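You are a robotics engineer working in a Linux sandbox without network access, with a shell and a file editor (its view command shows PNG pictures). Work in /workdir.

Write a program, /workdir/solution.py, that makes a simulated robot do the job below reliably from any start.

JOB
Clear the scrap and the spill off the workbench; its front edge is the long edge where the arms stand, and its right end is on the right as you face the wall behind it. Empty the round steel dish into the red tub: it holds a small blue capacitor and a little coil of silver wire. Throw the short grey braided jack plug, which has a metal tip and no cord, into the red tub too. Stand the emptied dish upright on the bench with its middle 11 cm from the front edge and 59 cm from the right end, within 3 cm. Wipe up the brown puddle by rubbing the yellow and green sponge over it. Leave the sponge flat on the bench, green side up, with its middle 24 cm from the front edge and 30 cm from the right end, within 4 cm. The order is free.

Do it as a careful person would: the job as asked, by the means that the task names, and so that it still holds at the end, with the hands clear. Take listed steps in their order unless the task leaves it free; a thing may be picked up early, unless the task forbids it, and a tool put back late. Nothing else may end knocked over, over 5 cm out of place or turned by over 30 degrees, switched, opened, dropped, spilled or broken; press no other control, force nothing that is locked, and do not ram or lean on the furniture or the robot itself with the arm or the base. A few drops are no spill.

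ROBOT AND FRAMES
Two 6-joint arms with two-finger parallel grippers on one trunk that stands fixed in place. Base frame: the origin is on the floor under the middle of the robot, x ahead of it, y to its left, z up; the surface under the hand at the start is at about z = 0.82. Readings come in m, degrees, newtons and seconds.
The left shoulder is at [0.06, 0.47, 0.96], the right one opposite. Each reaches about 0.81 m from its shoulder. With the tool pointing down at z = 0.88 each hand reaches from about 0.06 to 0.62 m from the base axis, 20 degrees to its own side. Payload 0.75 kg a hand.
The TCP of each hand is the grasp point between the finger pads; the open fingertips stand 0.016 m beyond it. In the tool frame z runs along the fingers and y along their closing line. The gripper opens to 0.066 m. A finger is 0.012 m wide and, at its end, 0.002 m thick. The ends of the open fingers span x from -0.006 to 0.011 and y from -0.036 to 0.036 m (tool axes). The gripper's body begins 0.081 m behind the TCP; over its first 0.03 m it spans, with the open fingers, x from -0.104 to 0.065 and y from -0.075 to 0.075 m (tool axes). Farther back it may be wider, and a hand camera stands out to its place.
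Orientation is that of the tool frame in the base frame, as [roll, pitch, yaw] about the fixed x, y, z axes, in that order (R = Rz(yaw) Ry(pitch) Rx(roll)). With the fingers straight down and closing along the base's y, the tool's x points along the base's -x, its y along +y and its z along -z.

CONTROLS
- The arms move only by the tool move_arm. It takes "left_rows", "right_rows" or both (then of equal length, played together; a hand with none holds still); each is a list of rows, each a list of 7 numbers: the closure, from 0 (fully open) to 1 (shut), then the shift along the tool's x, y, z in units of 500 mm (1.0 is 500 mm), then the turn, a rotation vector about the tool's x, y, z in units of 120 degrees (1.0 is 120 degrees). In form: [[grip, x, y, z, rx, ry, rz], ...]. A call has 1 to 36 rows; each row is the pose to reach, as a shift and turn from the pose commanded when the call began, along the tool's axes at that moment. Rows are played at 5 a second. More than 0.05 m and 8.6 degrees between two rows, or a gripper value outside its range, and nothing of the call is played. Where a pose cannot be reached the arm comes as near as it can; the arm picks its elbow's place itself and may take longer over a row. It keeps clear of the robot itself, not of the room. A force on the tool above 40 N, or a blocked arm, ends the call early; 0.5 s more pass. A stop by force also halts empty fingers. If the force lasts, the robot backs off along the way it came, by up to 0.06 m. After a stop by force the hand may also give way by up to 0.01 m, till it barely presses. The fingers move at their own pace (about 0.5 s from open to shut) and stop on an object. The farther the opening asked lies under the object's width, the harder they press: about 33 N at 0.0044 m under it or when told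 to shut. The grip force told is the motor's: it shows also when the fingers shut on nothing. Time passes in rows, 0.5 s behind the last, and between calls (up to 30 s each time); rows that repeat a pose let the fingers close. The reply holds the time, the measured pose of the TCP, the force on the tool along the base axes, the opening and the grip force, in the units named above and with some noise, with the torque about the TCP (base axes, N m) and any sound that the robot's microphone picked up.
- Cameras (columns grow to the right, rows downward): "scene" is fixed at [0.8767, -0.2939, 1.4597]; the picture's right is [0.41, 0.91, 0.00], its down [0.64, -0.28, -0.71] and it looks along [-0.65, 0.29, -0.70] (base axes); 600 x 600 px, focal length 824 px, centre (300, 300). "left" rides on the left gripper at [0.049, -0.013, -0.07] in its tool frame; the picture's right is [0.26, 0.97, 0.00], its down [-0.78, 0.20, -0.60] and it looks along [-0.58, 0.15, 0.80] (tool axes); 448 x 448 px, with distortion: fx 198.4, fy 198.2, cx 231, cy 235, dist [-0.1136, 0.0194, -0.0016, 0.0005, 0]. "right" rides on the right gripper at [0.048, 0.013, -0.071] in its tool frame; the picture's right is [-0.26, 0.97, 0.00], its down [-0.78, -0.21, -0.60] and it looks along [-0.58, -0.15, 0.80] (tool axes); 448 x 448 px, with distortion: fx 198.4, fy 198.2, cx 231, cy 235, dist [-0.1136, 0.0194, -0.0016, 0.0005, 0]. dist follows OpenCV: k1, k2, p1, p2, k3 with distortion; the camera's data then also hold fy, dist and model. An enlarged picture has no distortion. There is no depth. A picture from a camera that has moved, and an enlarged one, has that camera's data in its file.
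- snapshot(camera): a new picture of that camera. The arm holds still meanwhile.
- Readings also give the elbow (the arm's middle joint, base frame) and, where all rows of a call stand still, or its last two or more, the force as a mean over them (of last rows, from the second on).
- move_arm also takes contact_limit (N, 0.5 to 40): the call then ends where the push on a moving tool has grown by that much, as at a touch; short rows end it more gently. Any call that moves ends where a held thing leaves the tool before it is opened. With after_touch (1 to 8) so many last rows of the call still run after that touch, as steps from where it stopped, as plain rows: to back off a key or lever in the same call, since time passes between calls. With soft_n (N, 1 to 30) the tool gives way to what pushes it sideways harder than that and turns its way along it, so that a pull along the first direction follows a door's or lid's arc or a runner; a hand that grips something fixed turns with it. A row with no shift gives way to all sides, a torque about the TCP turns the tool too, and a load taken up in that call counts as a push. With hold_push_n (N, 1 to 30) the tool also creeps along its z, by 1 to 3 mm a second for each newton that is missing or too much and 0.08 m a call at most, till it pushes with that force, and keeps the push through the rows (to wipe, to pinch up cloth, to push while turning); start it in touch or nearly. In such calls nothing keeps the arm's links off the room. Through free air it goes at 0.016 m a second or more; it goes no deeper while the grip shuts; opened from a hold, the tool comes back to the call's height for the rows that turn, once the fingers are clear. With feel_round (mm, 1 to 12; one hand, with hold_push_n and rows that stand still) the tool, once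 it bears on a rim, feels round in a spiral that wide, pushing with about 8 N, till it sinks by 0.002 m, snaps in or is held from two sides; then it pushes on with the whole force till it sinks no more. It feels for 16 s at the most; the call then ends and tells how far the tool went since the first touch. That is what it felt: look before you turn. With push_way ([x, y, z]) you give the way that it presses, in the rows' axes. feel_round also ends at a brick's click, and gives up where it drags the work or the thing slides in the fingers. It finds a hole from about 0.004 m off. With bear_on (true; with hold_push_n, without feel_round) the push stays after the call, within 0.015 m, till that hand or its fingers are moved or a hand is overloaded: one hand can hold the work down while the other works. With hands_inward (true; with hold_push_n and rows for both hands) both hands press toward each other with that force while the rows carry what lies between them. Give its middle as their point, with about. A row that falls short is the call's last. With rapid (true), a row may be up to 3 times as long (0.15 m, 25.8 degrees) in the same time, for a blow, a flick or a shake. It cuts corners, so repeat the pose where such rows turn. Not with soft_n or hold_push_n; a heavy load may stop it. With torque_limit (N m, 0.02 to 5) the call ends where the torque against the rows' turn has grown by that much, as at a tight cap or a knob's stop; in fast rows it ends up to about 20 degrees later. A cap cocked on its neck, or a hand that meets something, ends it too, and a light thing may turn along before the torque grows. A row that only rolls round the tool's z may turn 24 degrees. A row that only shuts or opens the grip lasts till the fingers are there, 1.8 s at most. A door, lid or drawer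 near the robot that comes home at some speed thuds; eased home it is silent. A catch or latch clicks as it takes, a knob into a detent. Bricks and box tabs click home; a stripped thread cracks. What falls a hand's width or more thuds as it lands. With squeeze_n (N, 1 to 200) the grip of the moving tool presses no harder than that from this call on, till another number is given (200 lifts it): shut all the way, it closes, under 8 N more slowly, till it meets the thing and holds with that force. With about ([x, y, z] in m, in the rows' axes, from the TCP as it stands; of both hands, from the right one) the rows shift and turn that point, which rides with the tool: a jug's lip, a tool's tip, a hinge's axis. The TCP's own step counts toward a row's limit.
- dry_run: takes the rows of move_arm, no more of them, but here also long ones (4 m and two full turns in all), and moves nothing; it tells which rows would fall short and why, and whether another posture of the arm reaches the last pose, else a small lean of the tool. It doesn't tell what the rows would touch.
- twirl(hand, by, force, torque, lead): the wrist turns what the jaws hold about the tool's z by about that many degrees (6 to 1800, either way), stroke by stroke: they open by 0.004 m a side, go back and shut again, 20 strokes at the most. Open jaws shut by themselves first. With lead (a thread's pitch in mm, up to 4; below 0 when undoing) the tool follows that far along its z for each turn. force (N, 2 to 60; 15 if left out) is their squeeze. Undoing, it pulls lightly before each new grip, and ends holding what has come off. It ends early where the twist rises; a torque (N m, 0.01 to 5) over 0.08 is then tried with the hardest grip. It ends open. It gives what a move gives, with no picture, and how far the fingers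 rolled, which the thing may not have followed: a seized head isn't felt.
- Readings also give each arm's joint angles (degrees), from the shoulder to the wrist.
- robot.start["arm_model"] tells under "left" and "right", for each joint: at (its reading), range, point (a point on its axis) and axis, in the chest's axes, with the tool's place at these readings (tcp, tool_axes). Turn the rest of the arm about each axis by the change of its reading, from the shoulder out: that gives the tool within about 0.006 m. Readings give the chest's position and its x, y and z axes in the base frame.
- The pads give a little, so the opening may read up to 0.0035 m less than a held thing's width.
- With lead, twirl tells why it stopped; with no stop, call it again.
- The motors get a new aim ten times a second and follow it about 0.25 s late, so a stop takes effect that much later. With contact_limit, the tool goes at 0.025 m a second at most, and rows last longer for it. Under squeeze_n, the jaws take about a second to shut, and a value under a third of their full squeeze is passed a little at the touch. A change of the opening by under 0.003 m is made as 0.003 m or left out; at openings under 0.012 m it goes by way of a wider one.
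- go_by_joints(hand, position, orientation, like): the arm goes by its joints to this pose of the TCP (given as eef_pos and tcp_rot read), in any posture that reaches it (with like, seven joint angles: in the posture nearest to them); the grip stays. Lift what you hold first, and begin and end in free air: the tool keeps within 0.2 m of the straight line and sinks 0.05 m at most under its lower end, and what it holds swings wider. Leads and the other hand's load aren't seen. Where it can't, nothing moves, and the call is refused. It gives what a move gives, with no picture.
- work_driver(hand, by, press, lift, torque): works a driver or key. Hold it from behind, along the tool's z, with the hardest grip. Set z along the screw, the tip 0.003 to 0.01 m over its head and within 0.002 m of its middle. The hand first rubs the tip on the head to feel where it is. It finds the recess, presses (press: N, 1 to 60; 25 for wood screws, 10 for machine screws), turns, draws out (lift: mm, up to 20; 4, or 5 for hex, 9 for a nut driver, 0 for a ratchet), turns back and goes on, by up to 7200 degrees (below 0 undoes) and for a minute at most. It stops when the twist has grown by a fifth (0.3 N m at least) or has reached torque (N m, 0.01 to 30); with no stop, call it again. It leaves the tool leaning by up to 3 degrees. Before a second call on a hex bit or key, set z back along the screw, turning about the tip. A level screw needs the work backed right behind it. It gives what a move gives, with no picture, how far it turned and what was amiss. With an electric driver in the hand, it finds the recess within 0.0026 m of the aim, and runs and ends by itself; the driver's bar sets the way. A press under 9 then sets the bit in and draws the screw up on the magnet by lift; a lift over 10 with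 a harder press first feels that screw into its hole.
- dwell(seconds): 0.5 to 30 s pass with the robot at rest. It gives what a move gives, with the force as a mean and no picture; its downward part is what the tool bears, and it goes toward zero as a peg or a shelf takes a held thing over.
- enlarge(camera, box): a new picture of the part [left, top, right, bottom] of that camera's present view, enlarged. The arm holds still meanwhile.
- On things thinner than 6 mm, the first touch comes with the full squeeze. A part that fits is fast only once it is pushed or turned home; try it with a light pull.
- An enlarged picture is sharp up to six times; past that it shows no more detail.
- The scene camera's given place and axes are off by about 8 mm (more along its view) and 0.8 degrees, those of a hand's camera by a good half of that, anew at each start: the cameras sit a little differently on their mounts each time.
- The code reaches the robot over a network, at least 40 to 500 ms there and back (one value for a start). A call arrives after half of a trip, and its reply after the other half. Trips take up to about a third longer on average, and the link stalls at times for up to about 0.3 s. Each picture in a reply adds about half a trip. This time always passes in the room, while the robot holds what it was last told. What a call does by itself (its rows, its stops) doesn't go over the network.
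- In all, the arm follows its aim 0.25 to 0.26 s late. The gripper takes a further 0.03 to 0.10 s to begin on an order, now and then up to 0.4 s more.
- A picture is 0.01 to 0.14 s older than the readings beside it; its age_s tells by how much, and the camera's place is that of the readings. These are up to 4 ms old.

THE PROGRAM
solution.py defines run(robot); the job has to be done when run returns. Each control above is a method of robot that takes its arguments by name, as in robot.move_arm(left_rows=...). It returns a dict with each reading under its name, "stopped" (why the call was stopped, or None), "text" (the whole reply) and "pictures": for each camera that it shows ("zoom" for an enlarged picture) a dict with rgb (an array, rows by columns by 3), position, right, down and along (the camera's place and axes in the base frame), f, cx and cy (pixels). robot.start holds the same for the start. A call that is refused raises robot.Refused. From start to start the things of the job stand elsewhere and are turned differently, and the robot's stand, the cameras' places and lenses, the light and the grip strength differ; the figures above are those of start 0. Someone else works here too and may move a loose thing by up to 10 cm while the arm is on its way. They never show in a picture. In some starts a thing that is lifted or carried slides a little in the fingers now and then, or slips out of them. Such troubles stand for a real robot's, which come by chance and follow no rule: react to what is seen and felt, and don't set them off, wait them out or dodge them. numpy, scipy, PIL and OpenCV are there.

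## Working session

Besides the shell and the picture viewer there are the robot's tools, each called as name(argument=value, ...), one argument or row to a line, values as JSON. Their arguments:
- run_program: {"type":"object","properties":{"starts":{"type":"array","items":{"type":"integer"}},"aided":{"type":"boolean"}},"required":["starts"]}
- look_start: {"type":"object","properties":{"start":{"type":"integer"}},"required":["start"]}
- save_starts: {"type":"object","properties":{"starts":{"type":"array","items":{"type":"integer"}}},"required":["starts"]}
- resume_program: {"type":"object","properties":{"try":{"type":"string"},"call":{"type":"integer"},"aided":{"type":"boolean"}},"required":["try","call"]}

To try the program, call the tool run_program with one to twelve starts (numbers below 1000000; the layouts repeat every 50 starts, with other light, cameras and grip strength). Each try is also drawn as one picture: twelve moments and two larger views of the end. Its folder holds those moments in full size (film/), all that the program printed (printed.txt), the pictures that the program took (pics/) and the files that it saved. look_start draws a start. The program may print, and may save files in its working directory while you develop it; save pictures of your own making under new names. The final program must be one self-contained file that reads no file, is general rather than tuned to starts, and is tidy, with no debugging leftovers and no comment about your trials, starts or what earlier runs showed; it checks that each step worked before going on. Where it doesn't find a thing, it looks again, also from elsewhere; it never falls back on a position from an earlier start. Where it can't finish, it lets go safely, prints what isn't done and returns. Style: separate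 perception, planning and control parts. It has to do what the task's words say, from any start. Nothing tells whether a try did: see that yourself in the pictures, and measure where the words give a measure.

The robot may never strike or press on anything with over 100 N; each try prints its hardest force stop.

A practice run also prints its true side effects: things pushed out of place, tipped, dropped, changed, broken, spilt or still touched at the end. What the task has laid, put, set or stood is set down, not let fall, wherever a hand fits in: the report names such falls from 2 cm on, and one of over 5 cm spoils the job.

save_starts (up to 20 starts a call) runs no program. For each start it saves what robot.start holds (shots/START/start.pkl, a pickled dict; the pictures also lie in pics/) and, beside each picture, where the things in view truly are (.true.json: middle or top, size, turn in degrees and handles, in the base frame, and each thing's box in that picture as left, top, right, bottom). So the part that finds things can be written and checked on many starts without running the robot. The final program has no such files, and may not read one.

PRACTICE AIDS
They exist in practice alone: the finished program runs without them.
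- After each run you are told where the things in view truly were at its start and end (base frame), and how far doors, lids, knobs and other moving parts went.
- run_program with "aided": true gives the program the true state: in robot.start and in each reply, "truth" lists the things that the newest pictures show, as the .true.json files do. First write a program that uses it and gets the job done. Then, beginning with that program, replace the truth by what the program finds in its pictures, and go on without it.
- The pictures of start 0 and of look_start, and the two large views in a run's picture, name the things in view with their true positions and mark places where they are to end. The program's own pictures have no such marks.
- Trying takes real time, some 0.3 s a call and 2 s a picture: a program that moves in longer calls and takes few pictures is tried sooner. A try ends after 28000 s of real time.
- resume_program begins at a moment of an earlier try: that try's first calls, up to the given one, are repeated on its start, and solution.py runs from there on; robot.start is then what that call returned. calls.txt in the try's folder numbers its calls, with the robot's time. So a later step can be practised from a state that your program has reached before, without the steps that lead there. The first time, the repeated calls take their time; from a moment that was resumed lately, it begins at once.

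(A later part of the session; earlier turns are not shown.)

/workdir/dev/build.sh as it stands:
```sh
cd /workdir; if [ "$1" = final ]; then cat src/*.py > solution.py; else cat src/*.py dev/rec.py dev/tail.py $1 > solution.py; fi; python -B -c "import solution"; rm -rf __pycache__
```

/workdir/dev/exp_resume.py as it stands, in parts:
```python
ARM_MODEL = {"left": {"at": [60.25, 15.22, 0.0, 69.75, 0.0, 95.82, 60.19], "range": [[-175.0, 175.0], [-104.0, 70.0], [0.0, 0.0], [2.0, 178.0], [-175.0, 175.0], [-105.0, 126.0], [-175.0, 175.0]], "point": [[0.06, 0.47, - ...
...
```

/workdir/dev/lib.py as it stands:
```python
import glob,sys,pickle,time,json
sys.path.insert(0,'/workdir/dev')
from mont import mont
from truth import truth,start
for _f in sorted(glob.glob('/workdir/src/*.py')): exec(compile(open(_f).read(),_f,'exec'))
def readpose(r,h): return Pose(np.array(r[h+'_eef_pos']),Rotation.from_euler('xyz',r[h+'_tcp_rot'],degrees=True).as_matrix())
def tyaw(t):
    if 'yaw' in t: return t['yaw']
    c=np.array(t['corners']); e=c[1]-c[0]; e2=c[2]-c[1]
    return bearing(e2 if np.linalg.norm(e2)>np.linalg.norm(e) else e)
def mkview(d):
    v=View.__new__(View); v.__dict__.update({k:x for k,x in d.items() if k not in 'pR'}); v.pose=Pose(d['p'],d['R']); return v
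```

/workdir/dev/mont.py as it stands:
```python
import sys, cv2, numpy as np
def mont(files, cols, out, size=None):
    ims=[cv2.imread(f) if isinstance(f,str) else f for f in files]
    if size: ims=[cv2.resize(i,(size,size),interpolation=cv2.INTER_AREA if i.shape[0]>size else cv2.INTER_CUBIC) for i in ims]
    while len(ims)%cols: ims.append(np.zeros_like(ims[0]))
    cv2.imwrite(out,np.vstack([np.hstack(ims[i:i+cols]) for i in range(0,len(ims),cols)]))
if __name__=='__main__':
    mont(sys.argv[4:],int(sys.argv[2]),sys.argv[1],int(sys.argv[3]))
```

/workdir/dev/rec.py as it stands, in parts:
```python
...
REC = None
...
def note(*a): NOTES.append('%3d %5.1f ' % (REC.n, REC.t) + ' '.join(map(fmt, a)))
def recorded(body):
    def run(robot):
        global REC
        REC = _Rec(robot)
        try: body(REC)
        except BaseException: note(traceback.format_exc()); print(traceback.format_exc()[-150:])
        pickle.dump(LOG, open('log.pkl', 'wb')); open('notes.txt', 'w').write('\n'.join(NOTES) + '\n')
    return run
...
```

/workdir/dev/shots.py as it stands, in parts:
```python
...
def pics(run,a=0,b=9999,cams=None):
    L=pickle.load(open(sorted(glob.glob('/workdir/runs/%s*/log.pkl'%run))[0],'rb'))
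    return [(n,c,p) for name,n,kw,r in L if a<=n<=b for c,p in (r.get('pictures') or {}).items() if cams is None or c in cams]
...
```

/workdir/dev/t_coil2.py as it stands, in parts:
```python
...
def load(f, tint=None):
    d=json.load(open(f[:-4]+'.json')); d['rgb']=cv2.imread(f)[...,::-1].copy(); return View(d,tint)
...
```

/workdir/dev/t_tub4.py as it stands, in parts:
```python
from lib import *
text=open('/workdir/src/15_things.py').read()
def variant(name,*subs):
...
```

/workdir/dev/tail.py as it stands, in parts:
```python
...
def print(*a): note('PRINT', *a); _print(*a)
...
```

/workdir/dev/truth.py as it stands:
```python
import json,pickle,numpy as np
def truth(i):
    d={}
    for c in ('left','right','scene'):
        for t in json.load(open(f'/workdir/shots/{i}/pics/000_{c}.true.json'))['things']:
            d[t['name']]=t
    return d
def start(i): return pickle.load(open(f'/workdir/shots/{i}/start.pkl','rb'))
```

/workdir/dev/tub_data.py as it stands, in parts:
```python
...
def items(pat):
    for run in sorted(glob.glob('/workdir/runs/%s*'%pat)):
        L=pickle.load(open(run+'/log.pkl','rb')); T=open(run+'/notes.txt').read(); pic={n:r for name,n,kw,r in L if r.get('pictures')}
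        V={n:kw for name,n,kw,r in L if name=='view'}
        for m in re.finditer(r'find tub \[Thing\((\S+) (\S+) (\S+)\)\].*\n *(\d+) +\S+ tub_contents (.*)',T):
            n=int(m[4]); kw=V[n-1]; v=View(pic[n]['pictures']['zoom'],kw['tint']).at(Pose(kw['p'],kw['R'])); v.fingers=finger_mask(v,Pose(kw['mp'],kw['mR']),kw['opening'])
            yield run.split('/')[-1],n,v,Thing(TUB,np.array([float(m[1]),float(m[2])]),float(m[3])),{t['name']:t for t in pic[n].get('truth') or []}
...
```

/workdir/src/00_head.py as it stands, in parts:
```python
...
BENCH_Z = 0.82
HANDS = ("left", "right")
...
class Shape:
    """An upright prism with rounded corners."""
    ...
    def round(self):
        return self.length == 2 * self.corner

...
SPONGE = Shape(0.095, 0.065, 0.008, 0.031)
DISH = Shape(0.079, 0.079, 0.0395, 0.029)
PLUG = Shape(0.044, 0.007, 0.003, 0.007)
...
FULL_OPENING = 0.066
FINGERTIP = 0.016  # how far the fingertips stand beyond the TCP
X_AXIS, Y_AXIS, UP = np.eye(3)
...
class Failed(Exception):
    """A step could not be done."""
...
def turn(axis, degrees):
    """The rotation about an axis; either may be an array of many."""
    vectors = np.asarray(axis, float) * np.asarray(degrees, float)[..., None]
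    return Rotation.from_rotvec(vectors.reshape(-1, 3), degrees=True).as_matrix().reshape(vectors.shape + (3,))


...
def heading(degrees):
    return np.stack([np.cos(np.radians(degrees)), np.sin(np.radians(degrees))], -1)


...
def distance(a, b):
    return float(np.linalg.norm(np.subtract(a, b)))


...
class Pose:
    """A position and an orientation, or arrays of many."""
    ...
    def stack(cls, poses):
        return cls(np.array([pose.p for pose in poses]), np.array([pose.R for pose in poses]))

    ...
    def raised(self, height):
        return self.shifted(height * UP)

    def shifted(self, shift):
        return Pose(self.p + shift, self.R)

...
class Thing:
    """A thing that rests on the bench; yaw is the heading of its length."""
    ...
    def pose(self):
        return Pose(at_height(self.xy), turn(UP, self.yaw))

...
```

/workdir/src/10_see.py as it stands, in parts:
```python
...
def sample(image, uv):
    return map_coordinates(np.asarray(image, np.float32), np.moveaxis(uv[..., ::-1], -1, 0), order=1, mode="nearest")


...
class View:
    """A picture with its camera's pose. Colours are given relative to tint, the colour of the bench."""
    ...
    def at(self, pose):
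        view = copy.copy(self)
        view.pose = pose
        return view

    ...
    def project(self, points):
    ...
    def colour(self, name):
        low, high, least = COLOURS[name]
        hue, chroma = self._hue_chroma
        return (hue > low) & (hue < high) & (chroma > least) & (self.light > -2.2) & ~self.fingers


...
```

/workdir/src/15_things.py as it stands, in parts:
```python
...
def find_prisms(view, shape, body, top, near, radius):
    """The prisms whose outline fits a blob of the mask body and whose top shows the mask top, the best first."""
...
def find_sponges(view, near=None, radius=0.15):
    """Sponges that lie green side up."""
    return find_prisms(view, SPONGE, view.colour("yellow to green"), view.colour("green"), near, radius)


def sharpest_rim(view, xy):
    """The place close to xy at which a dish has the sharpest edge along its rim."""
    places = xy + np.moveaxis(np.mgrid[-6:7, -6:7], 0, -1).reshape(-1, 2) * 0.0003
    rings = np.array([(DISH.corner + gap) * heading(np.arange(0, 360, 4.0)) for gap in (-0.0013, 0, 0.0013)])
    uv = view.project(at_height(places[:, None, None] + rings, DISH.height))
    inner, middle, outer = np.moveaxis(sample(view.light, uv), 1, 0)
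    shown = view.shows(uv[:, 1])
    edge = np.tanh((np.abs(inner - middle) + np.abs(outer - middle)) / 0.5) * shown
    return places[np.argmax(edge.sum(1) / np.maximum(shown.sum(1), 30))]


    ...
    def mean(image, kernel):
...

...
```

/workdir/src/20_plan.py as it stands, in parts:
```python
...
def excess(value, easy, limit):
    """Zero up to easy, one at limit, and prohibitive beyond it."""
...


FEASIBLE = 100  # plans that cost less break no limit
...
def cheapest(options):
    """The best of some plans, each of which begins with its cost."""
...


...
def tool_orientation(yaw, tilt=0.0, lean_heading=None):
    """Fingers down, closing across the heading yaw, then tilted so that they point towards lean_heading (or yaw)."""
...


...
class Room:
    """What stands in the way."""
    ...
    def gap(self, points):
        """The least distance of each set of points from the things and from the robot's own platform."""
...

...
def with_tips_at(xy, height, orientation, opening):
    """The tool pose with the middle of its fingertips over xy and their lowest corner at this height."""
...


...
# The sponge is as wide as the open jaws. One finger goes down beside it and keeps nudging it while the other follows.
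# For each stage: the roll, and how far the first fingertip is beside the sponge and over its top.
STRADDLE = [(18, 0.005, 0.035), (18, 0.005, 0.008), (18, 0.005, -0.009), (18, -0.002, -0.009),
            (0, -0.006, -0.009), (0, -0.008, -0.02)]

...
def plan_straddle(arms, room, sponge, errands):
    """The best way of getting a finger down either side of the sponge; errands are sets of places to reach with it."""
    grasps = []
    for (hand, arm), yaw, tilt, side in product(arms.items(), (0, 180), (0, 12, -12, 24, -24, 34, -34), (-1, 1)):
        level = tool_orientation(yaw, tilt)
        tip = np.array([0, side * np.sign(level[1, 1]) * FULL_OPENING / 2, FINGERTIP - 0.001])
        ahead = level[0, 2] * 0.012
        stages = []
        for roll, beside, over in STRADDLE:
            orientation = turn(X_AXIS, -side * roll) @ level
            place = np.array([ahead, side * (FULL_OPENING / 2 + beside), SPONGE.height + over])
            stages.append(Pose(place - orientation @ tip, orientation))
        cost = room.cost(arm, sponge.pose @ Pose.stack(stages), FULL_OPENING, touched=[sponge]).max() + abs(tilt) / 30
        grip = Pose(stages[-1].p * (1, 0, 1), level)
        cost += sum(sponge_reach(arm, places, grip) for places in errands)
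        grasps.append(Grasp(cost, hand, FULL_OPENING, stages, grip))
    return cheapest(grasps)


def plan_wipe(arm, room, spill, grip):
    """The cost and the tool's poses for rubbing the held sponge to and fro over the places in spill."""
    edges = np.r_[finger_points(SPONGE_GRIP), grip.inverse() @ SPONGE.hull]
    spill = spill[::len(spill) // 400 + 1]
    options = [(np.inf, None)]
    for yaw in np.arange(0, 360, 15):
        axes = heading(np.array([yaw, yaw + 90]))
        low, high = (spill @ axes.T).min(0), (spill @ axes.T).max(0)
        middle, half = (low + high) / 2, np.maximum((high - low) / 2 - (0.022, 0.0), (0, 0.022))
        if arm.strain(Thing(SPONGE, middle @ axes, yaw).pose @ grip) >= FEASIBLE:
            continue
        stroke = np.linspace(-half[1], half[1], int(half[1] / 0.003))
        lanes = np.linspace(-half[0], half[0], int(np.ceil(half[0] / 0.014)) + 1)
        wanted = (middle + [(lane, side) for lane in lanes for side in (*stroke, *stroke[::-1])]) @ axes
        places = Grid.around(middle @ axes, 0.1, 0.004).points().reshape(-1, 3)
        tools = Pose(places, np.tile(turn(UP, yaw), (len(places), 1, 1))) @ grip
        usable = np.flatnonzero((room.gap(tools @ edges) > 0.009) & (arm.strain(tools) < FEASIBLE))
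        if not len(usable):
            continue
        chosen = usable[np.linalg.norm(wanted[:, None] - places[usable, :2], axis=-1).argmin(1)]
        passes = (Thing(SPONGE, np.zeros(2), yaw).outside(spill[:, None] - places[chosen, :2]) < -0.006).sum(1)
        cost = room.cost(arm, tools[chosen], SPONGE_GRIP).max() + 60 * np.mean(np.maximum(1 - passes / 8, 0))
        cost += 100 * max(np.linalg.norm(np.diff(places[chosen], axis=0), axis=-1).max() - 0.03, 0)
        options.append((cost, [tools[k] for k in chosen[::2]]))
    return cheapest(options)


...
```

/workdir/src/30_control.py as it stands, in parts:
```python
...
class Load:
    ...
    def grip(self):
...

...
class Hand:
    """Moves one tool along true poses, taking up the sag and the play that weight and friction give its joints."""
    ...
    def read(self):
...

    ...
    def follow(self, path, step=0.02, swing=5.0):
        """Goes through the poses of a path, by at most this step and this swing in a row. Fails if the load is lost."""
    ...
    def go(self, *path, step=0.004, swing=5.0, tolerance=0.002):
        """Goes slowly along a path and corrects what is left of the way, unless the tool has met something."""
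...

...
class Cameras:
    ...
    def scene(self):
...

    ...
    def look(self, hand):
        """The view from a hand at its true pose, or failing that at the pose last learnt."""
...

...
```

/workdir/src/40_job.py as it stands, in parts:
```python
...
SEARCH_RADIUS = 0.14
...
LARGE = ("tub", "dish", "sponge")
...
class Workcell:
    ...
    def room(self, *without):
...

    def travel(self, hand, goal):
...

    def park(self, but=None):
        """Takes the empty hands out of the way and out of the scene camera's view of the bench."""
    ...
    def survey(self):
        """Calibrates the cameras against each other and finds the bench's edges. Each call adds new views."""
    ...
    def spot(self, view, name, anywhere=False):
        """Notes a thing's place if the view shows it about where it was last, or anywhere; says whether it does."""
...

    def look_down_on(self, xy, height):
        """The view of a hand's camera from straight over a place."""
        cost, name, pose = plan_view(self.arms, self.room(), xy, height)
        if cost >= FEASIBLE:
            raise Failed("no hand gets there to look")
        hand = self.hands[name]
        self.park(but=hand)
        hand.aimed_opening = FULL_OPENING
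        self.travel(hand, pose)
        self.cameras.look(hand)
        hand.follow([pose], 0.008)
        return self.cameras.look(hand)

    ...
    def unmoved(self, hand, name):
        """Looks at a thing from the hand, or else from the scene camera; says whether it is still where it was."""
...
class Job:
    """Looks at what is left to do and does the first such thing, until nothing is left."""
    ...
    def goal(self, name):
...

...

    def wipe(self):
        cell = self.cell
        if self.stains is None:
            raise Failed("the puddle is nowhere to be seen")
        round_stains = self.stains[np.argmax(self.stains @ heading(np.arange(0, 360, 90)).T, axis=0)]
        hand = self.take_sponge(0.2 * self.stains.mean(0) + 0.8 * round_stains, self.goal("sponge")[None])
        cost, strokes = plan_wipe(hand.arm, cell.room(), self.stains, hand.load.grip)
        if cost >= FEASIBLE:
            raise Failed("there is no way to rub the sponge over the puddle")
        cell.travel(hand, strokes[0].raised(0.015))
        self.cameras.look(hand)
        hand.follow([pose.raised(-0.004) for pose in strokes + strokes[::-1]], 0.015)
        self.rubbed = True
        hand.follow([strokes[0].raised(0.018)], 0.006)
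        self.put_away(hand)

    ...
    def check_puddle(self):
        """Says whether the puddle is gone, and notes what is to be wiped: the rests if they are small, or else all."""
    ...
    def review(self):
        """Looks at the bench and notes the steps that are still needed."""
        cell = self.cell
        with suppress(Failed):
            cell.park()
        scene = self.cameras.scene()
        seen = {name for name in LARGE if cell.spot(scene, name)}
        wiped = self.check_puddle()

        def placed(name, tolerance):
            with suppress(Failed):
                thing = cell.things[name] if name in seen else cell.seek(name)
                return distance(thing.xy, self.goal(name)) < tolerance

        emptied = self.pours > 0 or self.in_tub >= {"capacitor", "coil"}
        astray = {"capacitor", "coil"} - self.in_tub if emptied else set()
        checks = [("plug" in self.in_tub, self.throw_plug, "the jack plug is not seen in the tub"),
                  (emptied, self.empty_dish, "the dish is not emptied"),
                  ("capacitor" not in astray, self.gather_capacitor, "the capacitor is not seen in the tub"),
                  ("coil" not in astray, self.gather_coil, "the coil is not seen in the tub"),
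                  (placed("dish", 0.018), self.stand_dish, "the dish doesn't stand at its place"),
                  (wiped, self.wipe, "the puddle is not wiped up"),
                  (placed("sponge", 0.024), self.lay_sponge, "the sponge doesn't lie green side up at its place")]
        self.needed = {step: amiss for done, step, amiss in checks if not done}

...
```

```bash
cd /workdir; cp -r src dev/src_v4a; python - <<'E'
import re
def sub(f,a,b):
    s=open(f).read(); assert s.count(a)==1,(f,a,s.count(a)); open(f,'w').write(s.replace(a,b))
sub('src/00_head.py','''DISH = Shape(0.079''','''TIPPED_SPONGE = Shape(0.095, 0.031, 0.003, 0.065)
DISH = Shape(0.079''')
sub('src/15_things.py','''def sharpest_rim(''','''def find_tipped_sponges(view, near=None, radius=0.15):
    """Sponges that stand on a long side, each with its y toward its green face."""
    body, found = view.colour("yellow to green"), []
    strips = np.array([[(x, side * y, TIPPED_SPONGE.height) for x in (-0.03, 0, 0.03) for y in (0.008, 0.012, 0.016)]
                       for side in (-1, 1)])
    for thing in find_prisms(view, TIPPED_SPONGE, body, body, near, radius):
        right, left = sample(view.colour("green"), view.project(thing.pose @ strips)).mean(1)
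        found.append(replace(thing, yaw=thing.yaw + 180 * (right > left)))
    return found


def sharpest_rim(''')
sub('src/20_plan.py','''# For each stage: the roll, and how far the first fingertip is beside the sponge and over its top.''','''# For each stage: the roll, and how far the first fingertip's lowest corner is beside the sponge and over its top.''')
sub('src/20_plan.py','''        ahead = level[0, 2] * 0.012
        stages = []
''','''        ahead, height = level[0, 2] * 0.012, SPONGE.height + abs(level[0, 2]) * 0.006
        stages = []
''')
sub('src/20_plan.py','''beside), SPONGE.height + over])''','''beside), height + over])''')
sub('src/20_plan.py','''def plan_wipe(''','''def plan_topple(arms, room, sponge):
    """How shut fingers push a sponge that stands on its side over on to its yellow face; as (cost, hand, poses)."""
    width, height = sponge.shape.width, sponge.shape.height
    foot, touch = np.array([0, -width / 2, 0]), np.array([0, width + 0.004, height - 0.012])
    arc = [turn(X_AXIS, angle) @ touch for angle in (0, 20, 42)]
    tips = sponge.pose @ (foot + [touch + (0, 0.016, 0.04), touch + (0, 0.016, 0), *arc, arc[-1] + 0.03 * UP])
    fallen = replace(sponge, shape=SPONGE, xy=(sponge.pose @ (foot - height / 2 * Y_AXIS))[:2])
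    options = []
    for (hand, arm), swing, tilt in product(arms.items(), (0, -45, 45), (0, 15, 30)):
        outward = arm.outward(sponge.xy)
        poses = [with_tips_at(tip[:2], tip[2] - BENCH_Z, tool_orientation(outward + swing, tilt), 0.0) for tip in tips]
        cost = room.cost(arm, Pose.stack(poses), 0.0, touched=[sponge]).max() + tilt / 30 + abs(swing) / 90
        options.append((cost + excess(-room.gap(fallen.hull), -0.002, 0.0), hand, poses))
    return cheapest(options)


def plan_wipe(''')
sub('src/40_job.py','''    def wipe(self):''','''    def topple_sponge(self):
        cell = self.cell
        cost, name, poses = plan_topple(cell.arms, cell.room("sponge"), cell.things["sponge"])
        if cost >= FEASIBLE:
            raise Failed("there is no way to lay the sponge flat")
        hand = cell.hands[name]
        cell.park(but=hand)
        hand.aimed_opening = 0.0
        cell.travel(hand, poses[0])
        self.cameras.look(hand)
        hand.follow(poses, 0.004)

    def wipe(self):''')
sub('src/40_job.py','''        wiped = self.check_puddle()
''','''        tipped = "sponge" not in seen and cell.spot_tipped_sponge(scene)
        wiped = self.check_puddle()
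''')
sub('src/40_job.py','''                  (wiped, self.wipe, "the puddle is not wiped up"),
                  (placed("sponge", 0.024), self.lay_sponge, "the sponge doesn't lie green side up at its place")]''','''                  (not tipped, self.topple_sponge, "the sponge stands on its side"),
                  (wiped, self.wipe, "the puddle is not wiped up"),
                  (tipped or placed("sponge", 0.024), self.lay_sponge, "the sponge doesn't lie flat at its place")]''')
sub('src/40_job.py','''    def look_down_on(''','''    def spot_tipped_sponge(self, view):
        """Notes it if the view shows the sponge on its side about where it was last, and says whether it does."""
        found = "sponge" in self.things and find_tipped_sponges(view, self.things["sponge"].xy, SEARCH_RADIUS)
        if found:
            self.things["sponge"] = found[0]
        return bool(found)

    def look_down_on(''')
E
cat > dev/t_tipped.py <<'E'
import sys; sys.path.insert(0,'/workdir/dev')
from lib import *
def pic(f):
    d=json.load(open(f[:-4]+'.json')); d['rgb']=cv2.imread(f)[...,::-1].copy(); return d
L=pickle.load(open('/workdir/runs/051_start731/log.pkl','rb'))
n=0
for e,nxt in zip(L,L[1:]):
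    if e[0]=='snapshot' and e[1] in(306,308,327,329,2357) and nxt[0]=='view' and nxt[2]['hand']=='scene':
        v=View(e[3]['pictures']['scene']).at(Pose(nxt[2]['p'],nxt[2]['R']))
        print(e[1],[(np.round(t.xy,4),round(t.yaw,1)) for t in find_sponges(v,np.array([.498,-.172]),.14)],[(np.round(t.xy,4),round(t.yaw,1)) for t in find_tipped_sponges(v,np.array([.498,-.172]),.14)])
bad=0
for s in range(50):
    v=View(pickle.load(open(f'/workdir/shots/{s}/start.pkl','rb'))['pictures']['scene'])
    sp=find_sponges(v)[0]
    if find_tipped_sponges(v,sp.xy,.14): bad+=1; print('false tipped',s)
print('bad',bad)
E
python -B dev/t_tipped.py; awk 'length>120' src/*.py
```

```text
306 [(array([ 0.498 , -0.1718]), np.float64(173.9))] [(array([ 0.4997, -0.1538]), np.float64(353.7))]
308 [(array([ 0.498 , -0.1717]), np.float64(173.6))] [(array([ 0.4995, -0.1537]), np.float64(353.6))]
327 [] [(array([ 0.4916, -0.1802]), np.float64(168.3))]
329 [] [(array([ 0.4916, -0.1802]), np.float64(168.3))]
2357 [] [(array([ 0.4916, -0.1801]), np.float64(168.2))]
false tipped 2
false tipped 7
false tipped 9
false tipped 10
false tipped 14
false tipped 24
false tipped 26
false tipped 37
false tipped 38
false tipped 41
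false tipped 42
false tipped 47
false tipped 49
bad 13
```

```bash
cd /workdir; python - <<'E'
def sub(f,a,b):
    s=open(f).read(); assert s.count(a)==1,(f,a,s.count(a)); open(f,'w').write(s.replace(a,b))
sub('src/15_things.py','''        found.append(replace(thing, yaw=thing.yaw + 180 * (right > left)))
''','''        if min(right, left) < 0.1 and max(right, left) > 0.3:
            found.append(replace(thing, yaw=thing.yaw + 180 * (right > left)))
''')
E
python -B dev/t_tipped.py
cat > dev/exp_depth.py <<'E'

def _stages(tilt, yaw, side, depth):
    level = tool_orientation(yaw, tilt)
    tip = np.array([0, side * np.sign(level[1, 1]) * FULL_OPENING / 2, FINGERTIP - 0.001])
    ahead = level[0, 2] * 0.012
    low = 0.006 * abs(np.sin(np.radians(tilt)))
    out = []
    for roll, beside, over in [(18, 0.005, 0.035), (18, 0.005, 0.008), (18, 0.005, -depth), (18, -0.002, -depth), (0, -0.006, -depth), (0, -0.008, -0.02)]:
        orientation = turn(X_AXIS, -side * roll) @ level
        place = np.array([ahead, side * (FULL_OPENING / 2 + beside), SPONGE.height + over + low])
        out.append(Pose(place - orientation @ tip, orientation))
    return out

def _body(robot):
    job = Job(robot); cell = job.cell
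    cell.survey(); cell.park(); scene = job.cameras.scene()
    for n in LARGE: cell.spot(scene, n)
    home = cell.things["sponge"].xy
    g = plan_straddle(cell.arms, cell.room("sponge"), cell.things["sponge"], [np.array([home + (0, 0.1)]), job.goal("sponge")[None]])
    hand = cell.hands[g.hand]
    tilt0, yaw0 = min(product((0, 12, -12, 24, -24, 34, -34), (0, 180)), key=lambda k: np.abs(tool_orientation(k[1], k[0]) - g.grip.R).sum())
    res = []
    for depth in (9, 11, 7, 5, 9, 11, 7, 5, 13, 13, 3, 15, 17, 17):
        sp = cell.things["sponge"]
        opts = []
        for side in (-1, 1):
            st = _stages(tilt0, yaw0, side, depth / 1000)
            cost = cell.room("sponge").cost(hand.arm, sp.pose @ Pose.stack(st), FULL_OPENING, touched=[sp]).max()
            opts.append(((cost >= FEASIBLE) + distance(sp.xy - side * 0.006 * heading(sp.yaw + 90), home), side, st))
        _, side, st = cheapest(opts)
        try:
            hand.aimed_opening = FULL_OPENING
            cell.travel(hand, sp.pose @ st[0])
            for stage in st[1:3]:
                cell.unmoved(hand, "sponge")
                hand.go(cell.things["sponge"].pose @ stage)
            sp = cell.things["sponge"]
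            dz = hand.pose.p[2] - (sp.pose @ st[2]).p[2]
            hand.follow([sp.pose @ s for s in st[3:5]], 0.002, 2)
            job.cameras.look(hand)
            t1 = REC.truth["sponge"]["top_z"]
            hand.go(sp.pose @ st[5], step=0.002)
            job.cameras.look(hand)
            t2 = REC.truth["sponge"]["top_z"]
            res.append((depth, side, int(round(1000 * dz)), int(round(1000 * (t1 - 0.852))), int(round(1000 * (t2 - 0.852)))))
            note("TRIAL", tilt0, *res[-1])
            if t2 > 0.875:
                hand.follow([hand.pose.raised(0.075)], 0.005)
            else:
                ways = []
                for way in (-1, 1):
                    shift = np.r_[way * 0.074 * heading(sp.yaw), 0]
                    ways.append((cell.room("sponge").cost(hand.arm, hand.pose.shifted(shift), FULL_OPENING), shift))
                shift = cheapest(ways)[1]
                hand.follow([hand.pose.shifted(shift), hand.pose.shifted(shift).raised(0.045)], 0.004)
                with suppress(Failed):
                    cell.unmoved(hand, "sponge"); continue
            for _ in range(3):
                cell.park(); scene = job.cameras.scene()
                if cell.spot(scene, "sponge"): break
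                if cell.spot_tipped_sponge(scene):
                    res.append("topple"); job.topple_sponge()
            else: print("lost"); break
        except Failed as e:
            print(e); break
    print("tilt", tilt0, res)
run = recorded(_body)
E
sh dev/build.sh dev/exp_depth.py
```

```text
306 [(array([ 0.498 , -0.1718]), np.float64(173.9))] []
308 [(array([ 0.498 , -0.1717]), np.float64(173.6))] []
327 [] []
329 [] []
2357 [] []
false tipped 26
bad 1
```

run_program(
  starts=[731,724,706,700,713],
  aided=true,
)

```text
start 731: the program ran to its end; ended at 319 s after 148 calls; force stops 0; side effects: sponge is still touched; picture: runs/054_start731/film.png
truly, at the start (base frame, m): blue capacitor middle [0.547, -0.074, 0.83], turned -90.0 degrees; red battery recycling tub middle [0.512, 0.105, 0.847], turned 179.0 degrees; tinned wire coil middle [0.515, -0.08, 0.827], turned -90.0 degrees; braided jack plug middle [0.347, 0.166, 0.824], turned -88.0 degrees; steel dish middle [0.53, -0.08, 0.834], turned -90.0 degrees; sponge middle [0.497, -0.172, 0.836]; microfibre cloth middle [0.418, -0.332, 0.823], its own corners [[0.325, -0.235, 0.823], [0.319, -0.42, 0.823], [0.505, -0.427, 0.823], [0.511, -0.241, 0.823]], 100% lying open; bench cleaner bottle trigger middle [0.6, -0.389, 1.0], turned to -0.0 degrees (shut 0.0, open 20.0); bench cleaner bottle middle [0.6, -0.42, 0.932], turned -90.0 degrees; flux brush middle [0.631, -0.32, 0.828], turned -10.0 degrees; flux pen's cap middle [0.692, -0.181, 0.826], turned 0.0 degrees; green filter board middle [0.65, -0.03, 0.826], turned -82.0 degrees; flux pen middle [0.692, -0.134, 0.826], turned 0.0 degrees; soldering iron middle [0.786, -0.2, 0.9], turned 0.0 degrees
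truly, at the end (base frame, m): blue capacitor middle [0.547, -0.074, 0.83], turned -90.0 degrees; red battery recycling tub middle [0.512, 0.105, 0.847], turned 179.0 degrees; tinned wire coil middle [0.515, -0.08, 0.827], turned -90.0 degrees; braided jack plug middle [0.347, 0.166, 0.824], turned -88.0 degrees; steel dish middle [0.53, -0.08, 0.834], turned -90.0 degrees; workbench front strip top [0.415, 0.4, 0.82], turned -90.0 degrees; sponge middle [0.412, -0.24, 0.903]; microfibre cloth middle [0.418, -0.332, 0.823], its own corners [[0.325, -0.235, 0.823], [0.319, -0.42, 0.823], [0.505, -0.427, 0.823], [0.511, -0.241, 0.823]], 100% lying open; bench cleaner bottle trigger middle [0.6, -0.389, 1.0], turned to -0.0 degrees (shut 0.0, open 20.0); bench cleaner bottle middle [0.6, -0.42, 0.932], turned -90.0 degrees; flux brush middle [0.631, -0.32, 0.828], turned -10.0 degrees; flux pen's cap middle [0.692, -0.181, 0.826], turned 0.0 degrees; flux pen middle [0.692, -0.134, 0.826], turned 0.0 degrees; green filter board middle [0.65, -0.03, 0.826], turned -82.0 degrees; soldering iron middle [0.786, -0.2, 0.9], turned 0.0 degrees; soldering iron's cord middle [0.792, -0.217, 0.845]
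truly, parts that move: bench cleaner bottle trigger turns from 0 (shut) to 20 (open) degrees: -0 at the start, -0 to -0 on the way, -0 at the end
the sponge is out of sight
tilt 12 [(9, -1, -2, 0, 0), (11, 1, 0, 1, 0), (7, 1, 1, 1, 1), (5, -1, 1, 0, 0), (9, 1, 1, 1, 0), (11, -1, 1, 7, 0), (7, -1, -1, 0, 0), (5, 1, 0, 0, 0), (13, -1, -1, 12, 10)]

start 724: the program ran to its end; ended at 403 s after 190 calls; force stops 0; side effects: sponge tipped; sponge is still touched; picture: runs/054_start724/film.png
truly, at the start (base frame, m): blue capacitor middle [0.547, -0.024, 0.83], turned -90.0 degrees; red battery recycling tub middle [0.53, 0.157, 0.847], turned -57.0 degrees; tinned wire coil middle [0.515, -0.03, 0.827], turned -90.0 degrees; braided jack plug middle [0.367, 0.203, 0.824], turned -146.0 degrees; steel dish middle [0.53, -0.03, 0.834], turned -90.0 degrees; workbench front strip top [0.415, 0.45, 0.82], turned -90.0 degrees; sponge middle [0.499, -0.133, 0.836]; microfibre cloth middle [0.418, -0.282, 0.823], its own corners [[0.325, -0.185, 0.823], [0.319, -0.37, 0.823], [0.505, -0.377, 0.823], [0.511, -0.191, 0.823]], 100% lying open; bench cleaner bottle trigger middle [0.6, -0.339, 1.0], turned to -0.0 degrees (shut 0.0, open 20.0); bench cleaner bottle middle [0.6, -0.37, 0.932], turned -90.0 degrees; flux brush middle [0.631, -0.27, 0.828], turned -10.0 degrees; green filter board middle [0.65, 0.02, 0.826], turned -82.0 degrees; flux pen's cap middle [0.692, -0.131, 0.826], turned 0.0 degrees; flux pen middle [0.692, -0.084, 0.826], turned 0.0 degrees
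truly, at the end (base frame, m): blue capacitor middle [0.547, -0.024, 0.83], turned -90.0 degrees; red battery recycling tub middle [0.53, 0.157, 0.847], turned -57.0 degrees; tinned wire coil middle [0.515, -0.03, 0.827], turned -90.0 degrees; braided jack plug middle [0.367, 0.203, 0.824], turned -146.0 degrees; steel dish middle [0.53, -0.03, 0.834], turned -90.0 degrees; workbench front strip top [0.415, 0.45, 0.82], turned -90.0 degrees; sponge middle [0.475, -0.127, 0.902]; microfibre cloth middle [0.418, -0.283, 0.823], its own corners [[0.326, -0.184, 0.823], [0.319, -0.369, 0.823], [0.505, -0.377, 0.823], [0.51, -0.192, 0.823]], 100% lying open; flux pen middle [0.692, -0.084, 0.826], turned 0.0 degrees; green filter board middle [0.65, 0.02, 0.826], turned -82.0 degrees; flux brush middle [0.631, -0.27, 0.828], turned -10.0 degrees; bench cleaner bottle trigger middle [0.6, -0.339, 1.0], turned to -0.0 degrees (shut 0.0, open 20.0); bench cleaner bottle middle [0.6, -0.37, 0.932], turned -90.0 degrees; soldering iron middle [0.786, -0.15, 0.9], turned 0.0 degrees; solder reel middle [0.778, -0.067, 0.834], turned -90.0 degrees; soldering iron's cord middle [0.792, -0.167, 0.845]
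truly, parts that move: bench cleaner bottle trigger turns from 0 (shut) to 20 (open) degrees: -0 at the start, -0 to -0 on the way, -0 at the end
the sponge is out of sight
tilt 24 [(9, -1, -1, 0, 0), (11, 1, 0, 0, 0), (7, 1, 1, 0, 0), (5, -1, -1, 1, 0), (9, 1, -1, 0, 0), (11, -1, 1, 0, 0), (7, 1, -1, 0, 0), (5, -1, -1, 0, 0), (13, 1, 1, 9, 1), (13, -1, 1, 0, 0), (3, 1, 0, 0, 2), (15, -1, 1, 10, 9)]

start 706: the program ran to its end; ended at 455 s after 215 calls; force stops 0; side effects: none; picture: runs/054_start706/film.png
truly, at the start (base frame, m): blue capacitor middle [0.547, -0.024, 0.83], turned -90.0 degrees; red battery recycling tub middle [0.535, 0.132, 0.847], turned -5.0 degrees; tinned wire coil middle [0.515, -0.03, 0.827], turned -90.0 degrees; braided jack plug middle [0.44, 0.114, 0.824], turned 42.0 degrees; steel dish middle [0.53, -0.03, 0.834], turned -90.0 degrees; workbench front strip top [0.415, 0.45, 0.82], turned -90.0 degrees; sponge middle [0.365, -0.094, 0.836]; microfibre cloth middle [0.418, -0.282, 0.823], its own corners [[0.325, -0.184, 0.823], [0.319, -0.37, 0.823], [0.505, -0.377, 0.823], [0.511, -0.191, 0.823]], 100% lying open; bench cleaner bottle trigger middle [0.6, -0.339, 1.0], turned to -0.0 degrees (shut 0.0, open 20.0)
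truly, at the end (base frame, m): blue capacitor middle [0.547, -0.024, 0.83], turned -90.0 degrees; red battery recycling tub middle [0.535, 0.132, 0.847], turned -5.0 degrees; tinned wire coil middle [0.515, -0.03, 0.827], turned -90.0 degrees; braided jack plug middle [0.44, 0.114, 0.824], turned 42.0 degrees; steel dish middle [0.53, -0.03, 0.834], turned -90.0 degrees; workbench front strip top [0.415, 0.45, 0.82], turned -90.0 degrees; sponge middle [0.325, -0.094, 0.836]; microfibre cloth middle [0.418, -0.282, 0.823], its own corners [[0.325, -0.184, 0.823], [0.319, -0.37, 0.823], [0.505, -0.377, 0.823], [0.511, -0.191, 0.823]], 100% lying open; green filter board middle [0.65, 0.02, 0.826], turned -82.0 degrees; bench cleaner bottle trigger middle [0.6, -0.339, 1.0], turned to -0.0 degrees (shut 0.0, open 20.0); flux brush middle [0.631, -0.27, 0.828], turned -10.0 degrees; flux pen middle [0.692, -0.083, 0.826], turned 0.0 degrees; flux pen's cap middle [0.692, -0.131, 0.826], turned 0.0 degrees; bench cleaner bottle middle [0.6, -0.37, 0.932], turned -90.0 degrees
truly, parts that move: bench cleaner bottle trigger turns from 0 (shut) to 20 (open) degrees: -0 at the start, -0 to -0 on the way, -0 at the end
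tilt 12 [(9, -1, 0, 0, 0), (11, 1, 0, 1, 2), (7, -1, -1, 0, 0), (5, 1, -1, 1, 0), (9, -1, 0, 0, 0), (11, 1, -2, 3, 0), (7, -1, -2, 0, 0), (5, 1, -1, 1, 0), (13, -1, -1, 0, 0), (13, 1, 1, 1, 0), (3, -1, 1, 0, 1), (15, 1, -3, 0, 0), (17, -1, 0, 0, 0), (17, 1, 4, 10, 0)]

start 700: the program ran to its end; ended at 420 s after 188 calls; force stops 0; side effects: sponge tipped; sponge was laid on the spill, not wiped over it; picture: runs/054_start700/film.png
truly, at the start (base frame, m): blue capacitor middle [0.497, -0.124, 0.83], turned -90.0 degrees; red battery recycling tub middle [0.468, 0.02, 0.847], turned 34.0 degrees; tinned wire coil middle [0.465, -0.13, 0.827], turned -90.0 degrees; braided jack plug middle [0.398, 0.142, 0.824], turned 158.0 degrees; steel dish middle [0.48, -0.13, 0.834], turned -90.0 degrees; workbench front strip top [0.365, 0.35, 0.82], turned -90.0 degrees; sponge middle [0.46, -0.232, 0.836]; bench cleaner bottle trigger middle [0.55, -0.439, 1.0], turned to -0.0 degrees (shut 0.0, open 20.0); microfibre cloth middle [0.368, -0.382, 0.823], its own corners [[0.275, -0.285, 0.823], [0.269, -0.47, 0.823], [0.455, -0.477, 0.823], [0.461, -0.291, 0.823]], 100% lying open; bench cleaner bottle middle [0.55, -0.47, 0.932], turned -90.0 degrees; green filter board middle [0.6, -0.08, 0.826], turned -82.0 degrees; flux brush middle [0.581, -0.37, 0.828], turned -10.0 degrees; flux pen's cap middle [0.642, -0.231, 0.826], turned 0.0 degrees; battery pack middle [0.606, 0.242, 0.829], turned -89.0 degrees; back cover middle [0.61, 0.234, 0.824], turned -89.0 degrees; flux pen middle [0.642, -0.184, 0.826], turned 0.0 degrees
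truly, at the end (base frame, m): blue capacitor middle [0.497, -0.124, 0.83], turned -90.0 degrees; red battery recycling tub middle [0.468, 0.02, 0.847], turned 34.0 degrees; tinned wire coil middle [0.465, -0.13, 0.827], turned -90.0 degrees; braided jack plug middle [0.398, 0.142, 0.824], turned 158.0 degrees; steel dish middle [0.48, -0.13, 0.834], turned -90.0 degrees; workbench front strip top [0.365, 0.35, 0.82], turned -90.0 degrees; sponge middle [0.452, -0.238, 0.853]; bench cleaner bottle trigger middle [0.55, -0.439, 1.0], turned to -0.0 degrees (shut 0.0, open 20.0); microfibre cloth middle [0.368, -0.382, 0.823], its own corners [[0.275, -0.285, 0.823], [0.269, -0.47, 0.823], [0.455, -0.477, 0.823], [0.461, -0.291, 0.823]], 100% lying open; bench cleaner bottle middle [0.55, -0.47, 0.932], turned -90.0 degrees; open radio middle [0.61, 0.406, 0.845], turned -90.0 degrees; flux brush middle [0.581, -0.37, 0.828], turned -10.0 degrees
truly, parts that move: bench cleaner bottle trigger turns from 0 (shut) to 20 (open) degrees: -0 at the start, -0 to -0 on the way, -0 at the end; temperature dial turns from -135 (shut) to 135 (open) degrees: -45 at the start, -45 to -45 on the way, -45 at the end
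there is no way to lay the sponge flat
tilt 0 [(9, -1, 1, 0, 0), (11, 1, 0, 2, 0), (7, -1, -3, 0, 0), (5, 1, 0, 0, 0), (9, 1, -1, 0, 0), (11, -1, 1, 0, 0), (7, -1, 0, 0, 0), (5, 1, -2, 1, 0), (13, 1, 0, 0, 0), (13, -1, 1, 9, 0), (3, 1, 1, 0, 0), (15, -1, -2, 9, 33), 'topple']

start 713: the program ran to its end; ended at 456 s after 210 calls; force stops 0; side effects: sponge is still touched; picture: runs/054_start713/film.png
truly, at the start (base frame, m): blue capacitor middle [0.497, -0.024, 0.83], turned -90.0 degrees; red battery recycling tub middle [0.478, 0.078, 0.847], turned -6.0 degrees; tinned wire coil middle [0.465, -0.03, 0.827], turned -90.0 degrees; braided jack plug middle [0.344, 0.285, 0.824], turned 114.0 degrees; steel dish middle [0.48, -0.03, 0.834], turned -90.0 degrees; workbench front strip top [0.365, 0.45, 0.82], turned -90.0 degrees; sponge middle [0.302, -0.122, 0.836]; microfibre cloth middle [0.368, -0.282, 0.823], its own corners [[0.275, -0.185, 0.823], [0.269, -0.37, 0.823], [0.455, -0.377, 0.823], [0.461, -0.191, 0.823]], 100% lying open; green filter board middle [0.6, 0.02, 0.826], turned -82.0 degrees; bench cleaner bottle middle [0.55, -0.37, 0.932], turned -90.0 degrees; flux pen middle [0.642, -0.084, 0.826], turned 0.0 degrees; flux pen's cap middle [0.642, -0.131, 0.826], turned 0.0 degrees; flux brush middle [0.581, -0.27, 0.828], turned -10.0 degrees
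truly, at the end (base frame, m): blue capacitor middle [0.497, -0.024, 0.83], turned -90.0 degrees; red battery recycling tub middle [0.478, 0.078, 0.847], turned -6.0 degrees; tinned wire coil middle [0.465, -0.03, 0.827], turned -90.0 degrees; braided jack plug middle [0.344, 0.285, 0.824], turned 114.0 degrees; steel dish middle [0.48, -0.03, 0.834], turned -90.0 degrees; workbench front strip top [0.365, 0.45, 0.82], turned -90.0 degrees; sponge middle [0.346, -0.174, 0.858]; microfibre cloth middle [0.371, -0.286, 0.826], its own corners [[0.317, -0.196, 0.824], [0.269, -0.368, 0.823], [0.455, -0.377, 0.823], [0.459, -0.192, 0.823]], 93% lying open; bench cleaner bottle middle [0.55, -0.37, 0.932], turned -90.0 degrees; flux pen middle [0.642, -0.084, 0.826], turned 0.0 degrees; green filter board middle [0.6, 0.02, 0.826], turned -82.0 degrees; soldering iron's cord middle [0.742, -0.167, 0.845]; solder reel middle [0.728, -0.067, 0.834], turned -90.0 degrees; iron stand middle [0.774, -0.15, 0.866], turned -90.0 degrees; open radio middle [0.61, 0.506, 0.845], turned -90.0 degrees; battery pack middle [0.606, 0.342, 0.829], turned -89.0 degrees
truly, parts that move: bench cleaner bottle trigger turns from 0 (shut) to 20 (open) degrees: -0 at the start, -0 to -0 on the way, -0 at the end
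tilt 0 [(9, -1, -1, 0, 0), (11, 1, 0, 2, 0), (7, 1, 0, 1, 0), (5, -1, 1, 0, 0), (9, 1, 0, 1, 0), (11, -1, 1, 0, 0), (7, 1, 0, 2, 0), (5, -1, -1, 0, 0), (13, 1, 0, 2, 0), (13, -1, 1, 0, 0), (3, 1, 0, 0, 0), (15, -1, 0, 11, 0), (17, 1, 0, 5, 0), (17, -1, -2, 12, 8)]
```

```bash
cd /workdir; tail -12 runs/054_start700/notes.txt | cut -c1-200
cat > dev/t_tipped2.py <<'E'
import sys; sys.path.insert(0,'/workdir/dev')
from lib import *
tiles=[]
for run,ns,near in (('051_start731',(327,),(.498,-.172)),('054_start700',(188,),(.452,-.238))):
    L=pickle.load(open(f'/workdir/runs/{run}/log.pkl','rb'))
    for e,nxt in zip(L,L[1:]):
        if e[0]=='snapshot' and e[1] in ns and nxt[0]=='view' and nxt[2]['hand']=='scene':
            v=View(e[3]['pictures']['scene']).at(Pose(nxt[2]['p'],nxt[2]['R']))
            body=v.colour("yellow to green")
            for t in find_prisms(v,TIPPED_SPONGE,body,body,np.array(near),.14):
                print(t.xy,t.yaw,[ (y,round(float(sample(v.colour('green'),v.project(t.pose@np.array([(x,y/1000,.065) for x in(-.03,0,.03)]))).mean()),1)) for y in range(-22,23,2)])
                im=v.rgb[...,::-1].copy(); k=5; uv=v.project(t.hull); c=uv.mean(0).astype(int)
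                im=cv2.resize(im[c[1]-60:c[1]+60,c[0]-60:c[0]+60],None,fx=k,fy=k,interpolation=cv2.INTER_CUBIC)
                for u in uv: cv2.circle(im,tuple(((u+.5-(c-60))*k).astype(int).tolist()),2,(0,0,255),-1)
                tiles.append(im)
                st=L[0][3]; arms={h:Hand(None,dict(st),h).arm for h in HANDS}
                print(plan_topple(arms,Room([]),t)[:2])
cv2.imwrite('/workdir/dev/m1.png',np.hstack(tiles))
E
python -B dev/t_tipped2.py
```

```text
180 403.9   look right 73 Pose([ 0.4609 -0.2328  0.8543] yaw -28.4 tilt 0.6) [ 0.5 -0.3 -1.1] [ 1.1 -0.3 -1.1]
181 406.7     moved right Pose([ 0.4596 -0.2335  0.846 ] yaw -28.2 tilt 0.0) err [-0.4 -0.6 -2.6] [ 0.1  0.4 -0.2] F [4.2, 2.5, 5.7] w 0.0661
182 407.5     moved right Pose([ 0.4596 -0.2335  0.846 ] yaw -28.2 tilt 0.0) err [-1.6  0.3 -3.7] [-0.3  0.3  0.3] F [17.6, 9.6, -3.6] w 0.0661
183 408.4     moved right Pose([ 0.4596 -0.2335  0.846 ] yaw -28.2 tilt 0.0) err [-0.1 -0.5 -1.3] [-0.1  0.4 -0.1] F [-1.4, -0.3, -9.7] w 0.0661
184 408.4   look right 78 Pose([ 0.4592 -0.2343  0.8443] yaw -28.3 tilt 0.4) [ 0.2 -0.7 -1.5] [ 1.1 -0.4 -1.1]
184 408.4 TRIAL 0 15 -1 -2 9 33
185 413.2     moved right Pose([ 0.4592 -0.2343  0.9193] yaw -28.3 tilt 0.4) err [ 0.6 -0.8  0.3] [ 0.2 -0.3 -0.2] F [-0.9, -1.5, -10] w 0.0661
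185 413.2 route 0.3985 1.1
187 419.6     moved right Pose([ 0.2774 -0.412   1.1   ] yaw 15.0 tilt 0.0) err [-0.3  0.3 -0.2] [ 0.2 -0.1  0.2] F [0.6, 1.6, -9.7] w 0.0661
188 419.6 find sponge NONE true [[0.452, -0.238, 0.853], None, None]
188 419.6 PRINT there is no way to lay the sponge flat
188 419.6 PRINT tilt 0 [(9, -1, 1, 0, 0), (11, 1, 0, 2, 0), (7, -1, -3, 0, 0), (5, 1, 0, 0, 0), (9, 1, -1, 0, 0), (11, -1, 1, 0, 0), (7, -1, 0, 0, 0), (5, 1, -2, 1, 0), (13, 1, 0, 0, 0), (13, -1, 1, 9
[ 0.4915673  -0.18018931] 168.3186628526023 [(-22, 0.0), (-20, 0.0), (-18, 0.0), (-16, 0.0), (-14, 0.0), (-12, 0.0), (-10, 0.0), (-8, 0.0), (-6, 0.0), (-4, 0.0), (-2, 0.0), (0, 0.0), (2, 0.0), (4, 0.0), (6, 0.0), (8, 0.0), (10, 0.0), (12, 0.2), (14, 1.0), (16, 0.5), (18, 0.0), (20, 0.0), (22, 0.0)]
(np.float64(0.4153385036705489), 'right')
[ 0.45628515 -0.23924059] 149.78313516662524 [(-22, 0.0), (-20, 0.0), (-18, 0.0), (-16, 0.0), (-14, 0.0), (-12, 0.0), (-10, 0.0), (-8, 0.0), (-6, 0.0), (-4, 0.0), (-2, 0.0), (0, 0.0), (2, 0.0), (4, 0.0), (6, 0.0), (8, 0.0), (10, 0.0), (12, 0.9), (14, 1.0), (16, 0.4), (18, 0.0), (20, 0.0), (22, 0.0)]
(np.float64(0.0), 'right')
```

View /workdir/dev/m1.png

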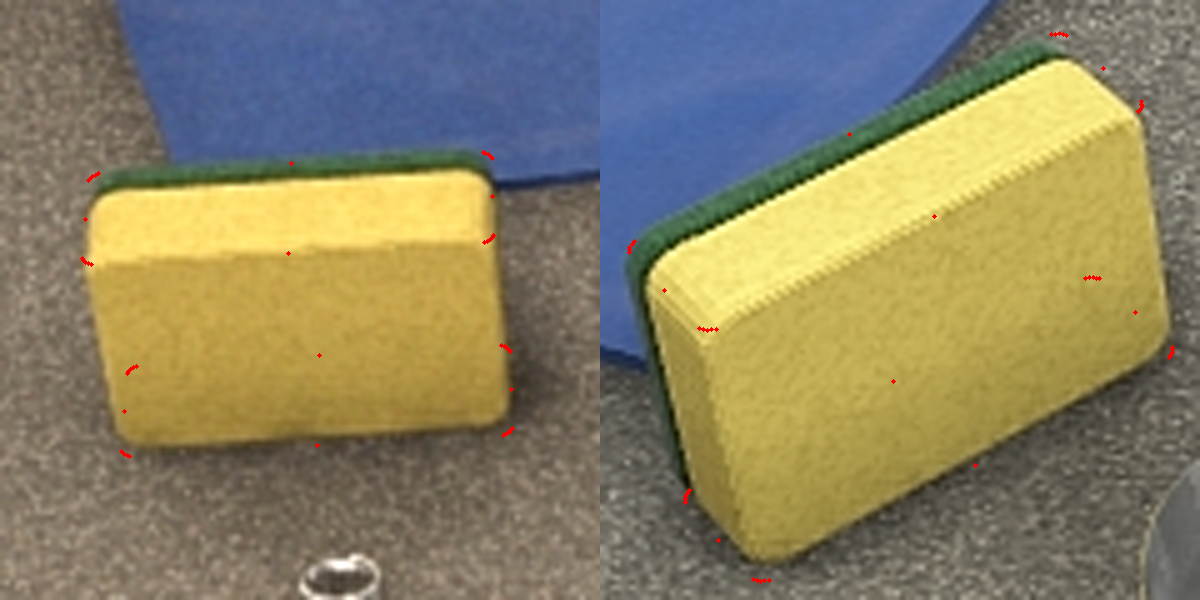

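```bash
cd /workdir; python - <<'E'
def sub(f,a,b):
    s=open(f).read(); assert s.count(a)==1,(f,a,s.count(a)); open(f,'w').write(s.replace(a,b))
sub('src/15_things.py','''    strips = np.array([[(x, side * y, TIPPED_SPONGE.height) for x in (-0.03, 0, 0.03) for y in (0.008, 0.012, 0.016)]
                       for side in (-1, 1)])
    for thing in find_prisms(view, TIPPED_SPONGE, body, body, near, radius):
        right, left = sample(view.colour("green"), view.project(thing.pose @ strips)).mean(1)
        if min(right, left) < 0.1 and max(right, left) > 0.3:
            found.append(replace(thing, yaw=thing.yaw + 180 * (right > left)))
''','''    across = np.linspace(-0.017, 0.017, 36)[:, None] * Y_AXIS + TIPPED_SPONGE.height * UP
    for thing in find_prisms(view, TIPPED_SPONGE, body, body, near, radius):
        right, middle, left = sample(view.colour("green"), view.project(thing.pose @ across)).reshape(3, -1).mean(1)
        if middle < 0.1 and abs(right - left) > 0.15:
            found.append(replace(thing, yaw=thing.yaw + 180 * (right > left)))
''')
sub('src/20_plan.py','''(18, 0.005, -0.009), (18, -0.002, -0.009),
            (0, -0.006, -0.009), (0, -0.008, -0.02)]''','''(18, 0.005, -0.006), (18, -0.002, -0.006),
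            (0, -0.006, -0.006), (0, -0.008, -0.021)]''')
E
python -B dev/t_tipped.py
cat > dev/exp_resume2.py <<'E'
E
sed -n 1p dev/exp_resume.py > dev/exp_resume2.py; cat >> dev/exp_resume2.py <<'E'
def _body(robot):
    for name in HANDS:
        robot.move_arm(**{name + "_rows": [[0, 0, 0, 0, 0, 0, 0]] * 3})
    start = dict(robot.start); pics = {}
    for cam in ("scene", "left", "right"):
        r = robot.snapshot(camera=cam); pics[cam] = r["pictures"][cam]; start.update(r)
    start["pictures"] = pics; start.setdefault("arm_model", ARM_MODEL); robot.start = start
    job = Job(robot); cell = job.cell
    cell.survey(); cell.park()
    cell.things["sponge"] = Thing(SPONGE, np.array(HOME))
    job.pours = 2; job.in_tub = {"plug", "coil", "capacitor"}
    cell.survey = lambda: None
    job.run()
run = recorded(_body)
HOME = (0.497, -0.172)
E
sh dev/build.sh dev/exp_resume2.py; tail -5 runs/052_start731/calls.txt
```

```text
306 [(array([ 0.498 , -0.1718]), np.float64(173.9))] []
308 [(array([ 0.498 , -0.1717]), np.float64(173.6))] []
327 [] [(array([ 0.4916, -0.1802]), np.float64(168.3))]
329 [] []
2357 [] [(array([ 0.4916, -0.1801]), np.float64(168.2))]
bad 0
337 704.8 s snapshot
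338 705.0 s enlarge
339 706.1 s move_arm
340 706.2 s snapshot
341 706.4 s enlarge
```

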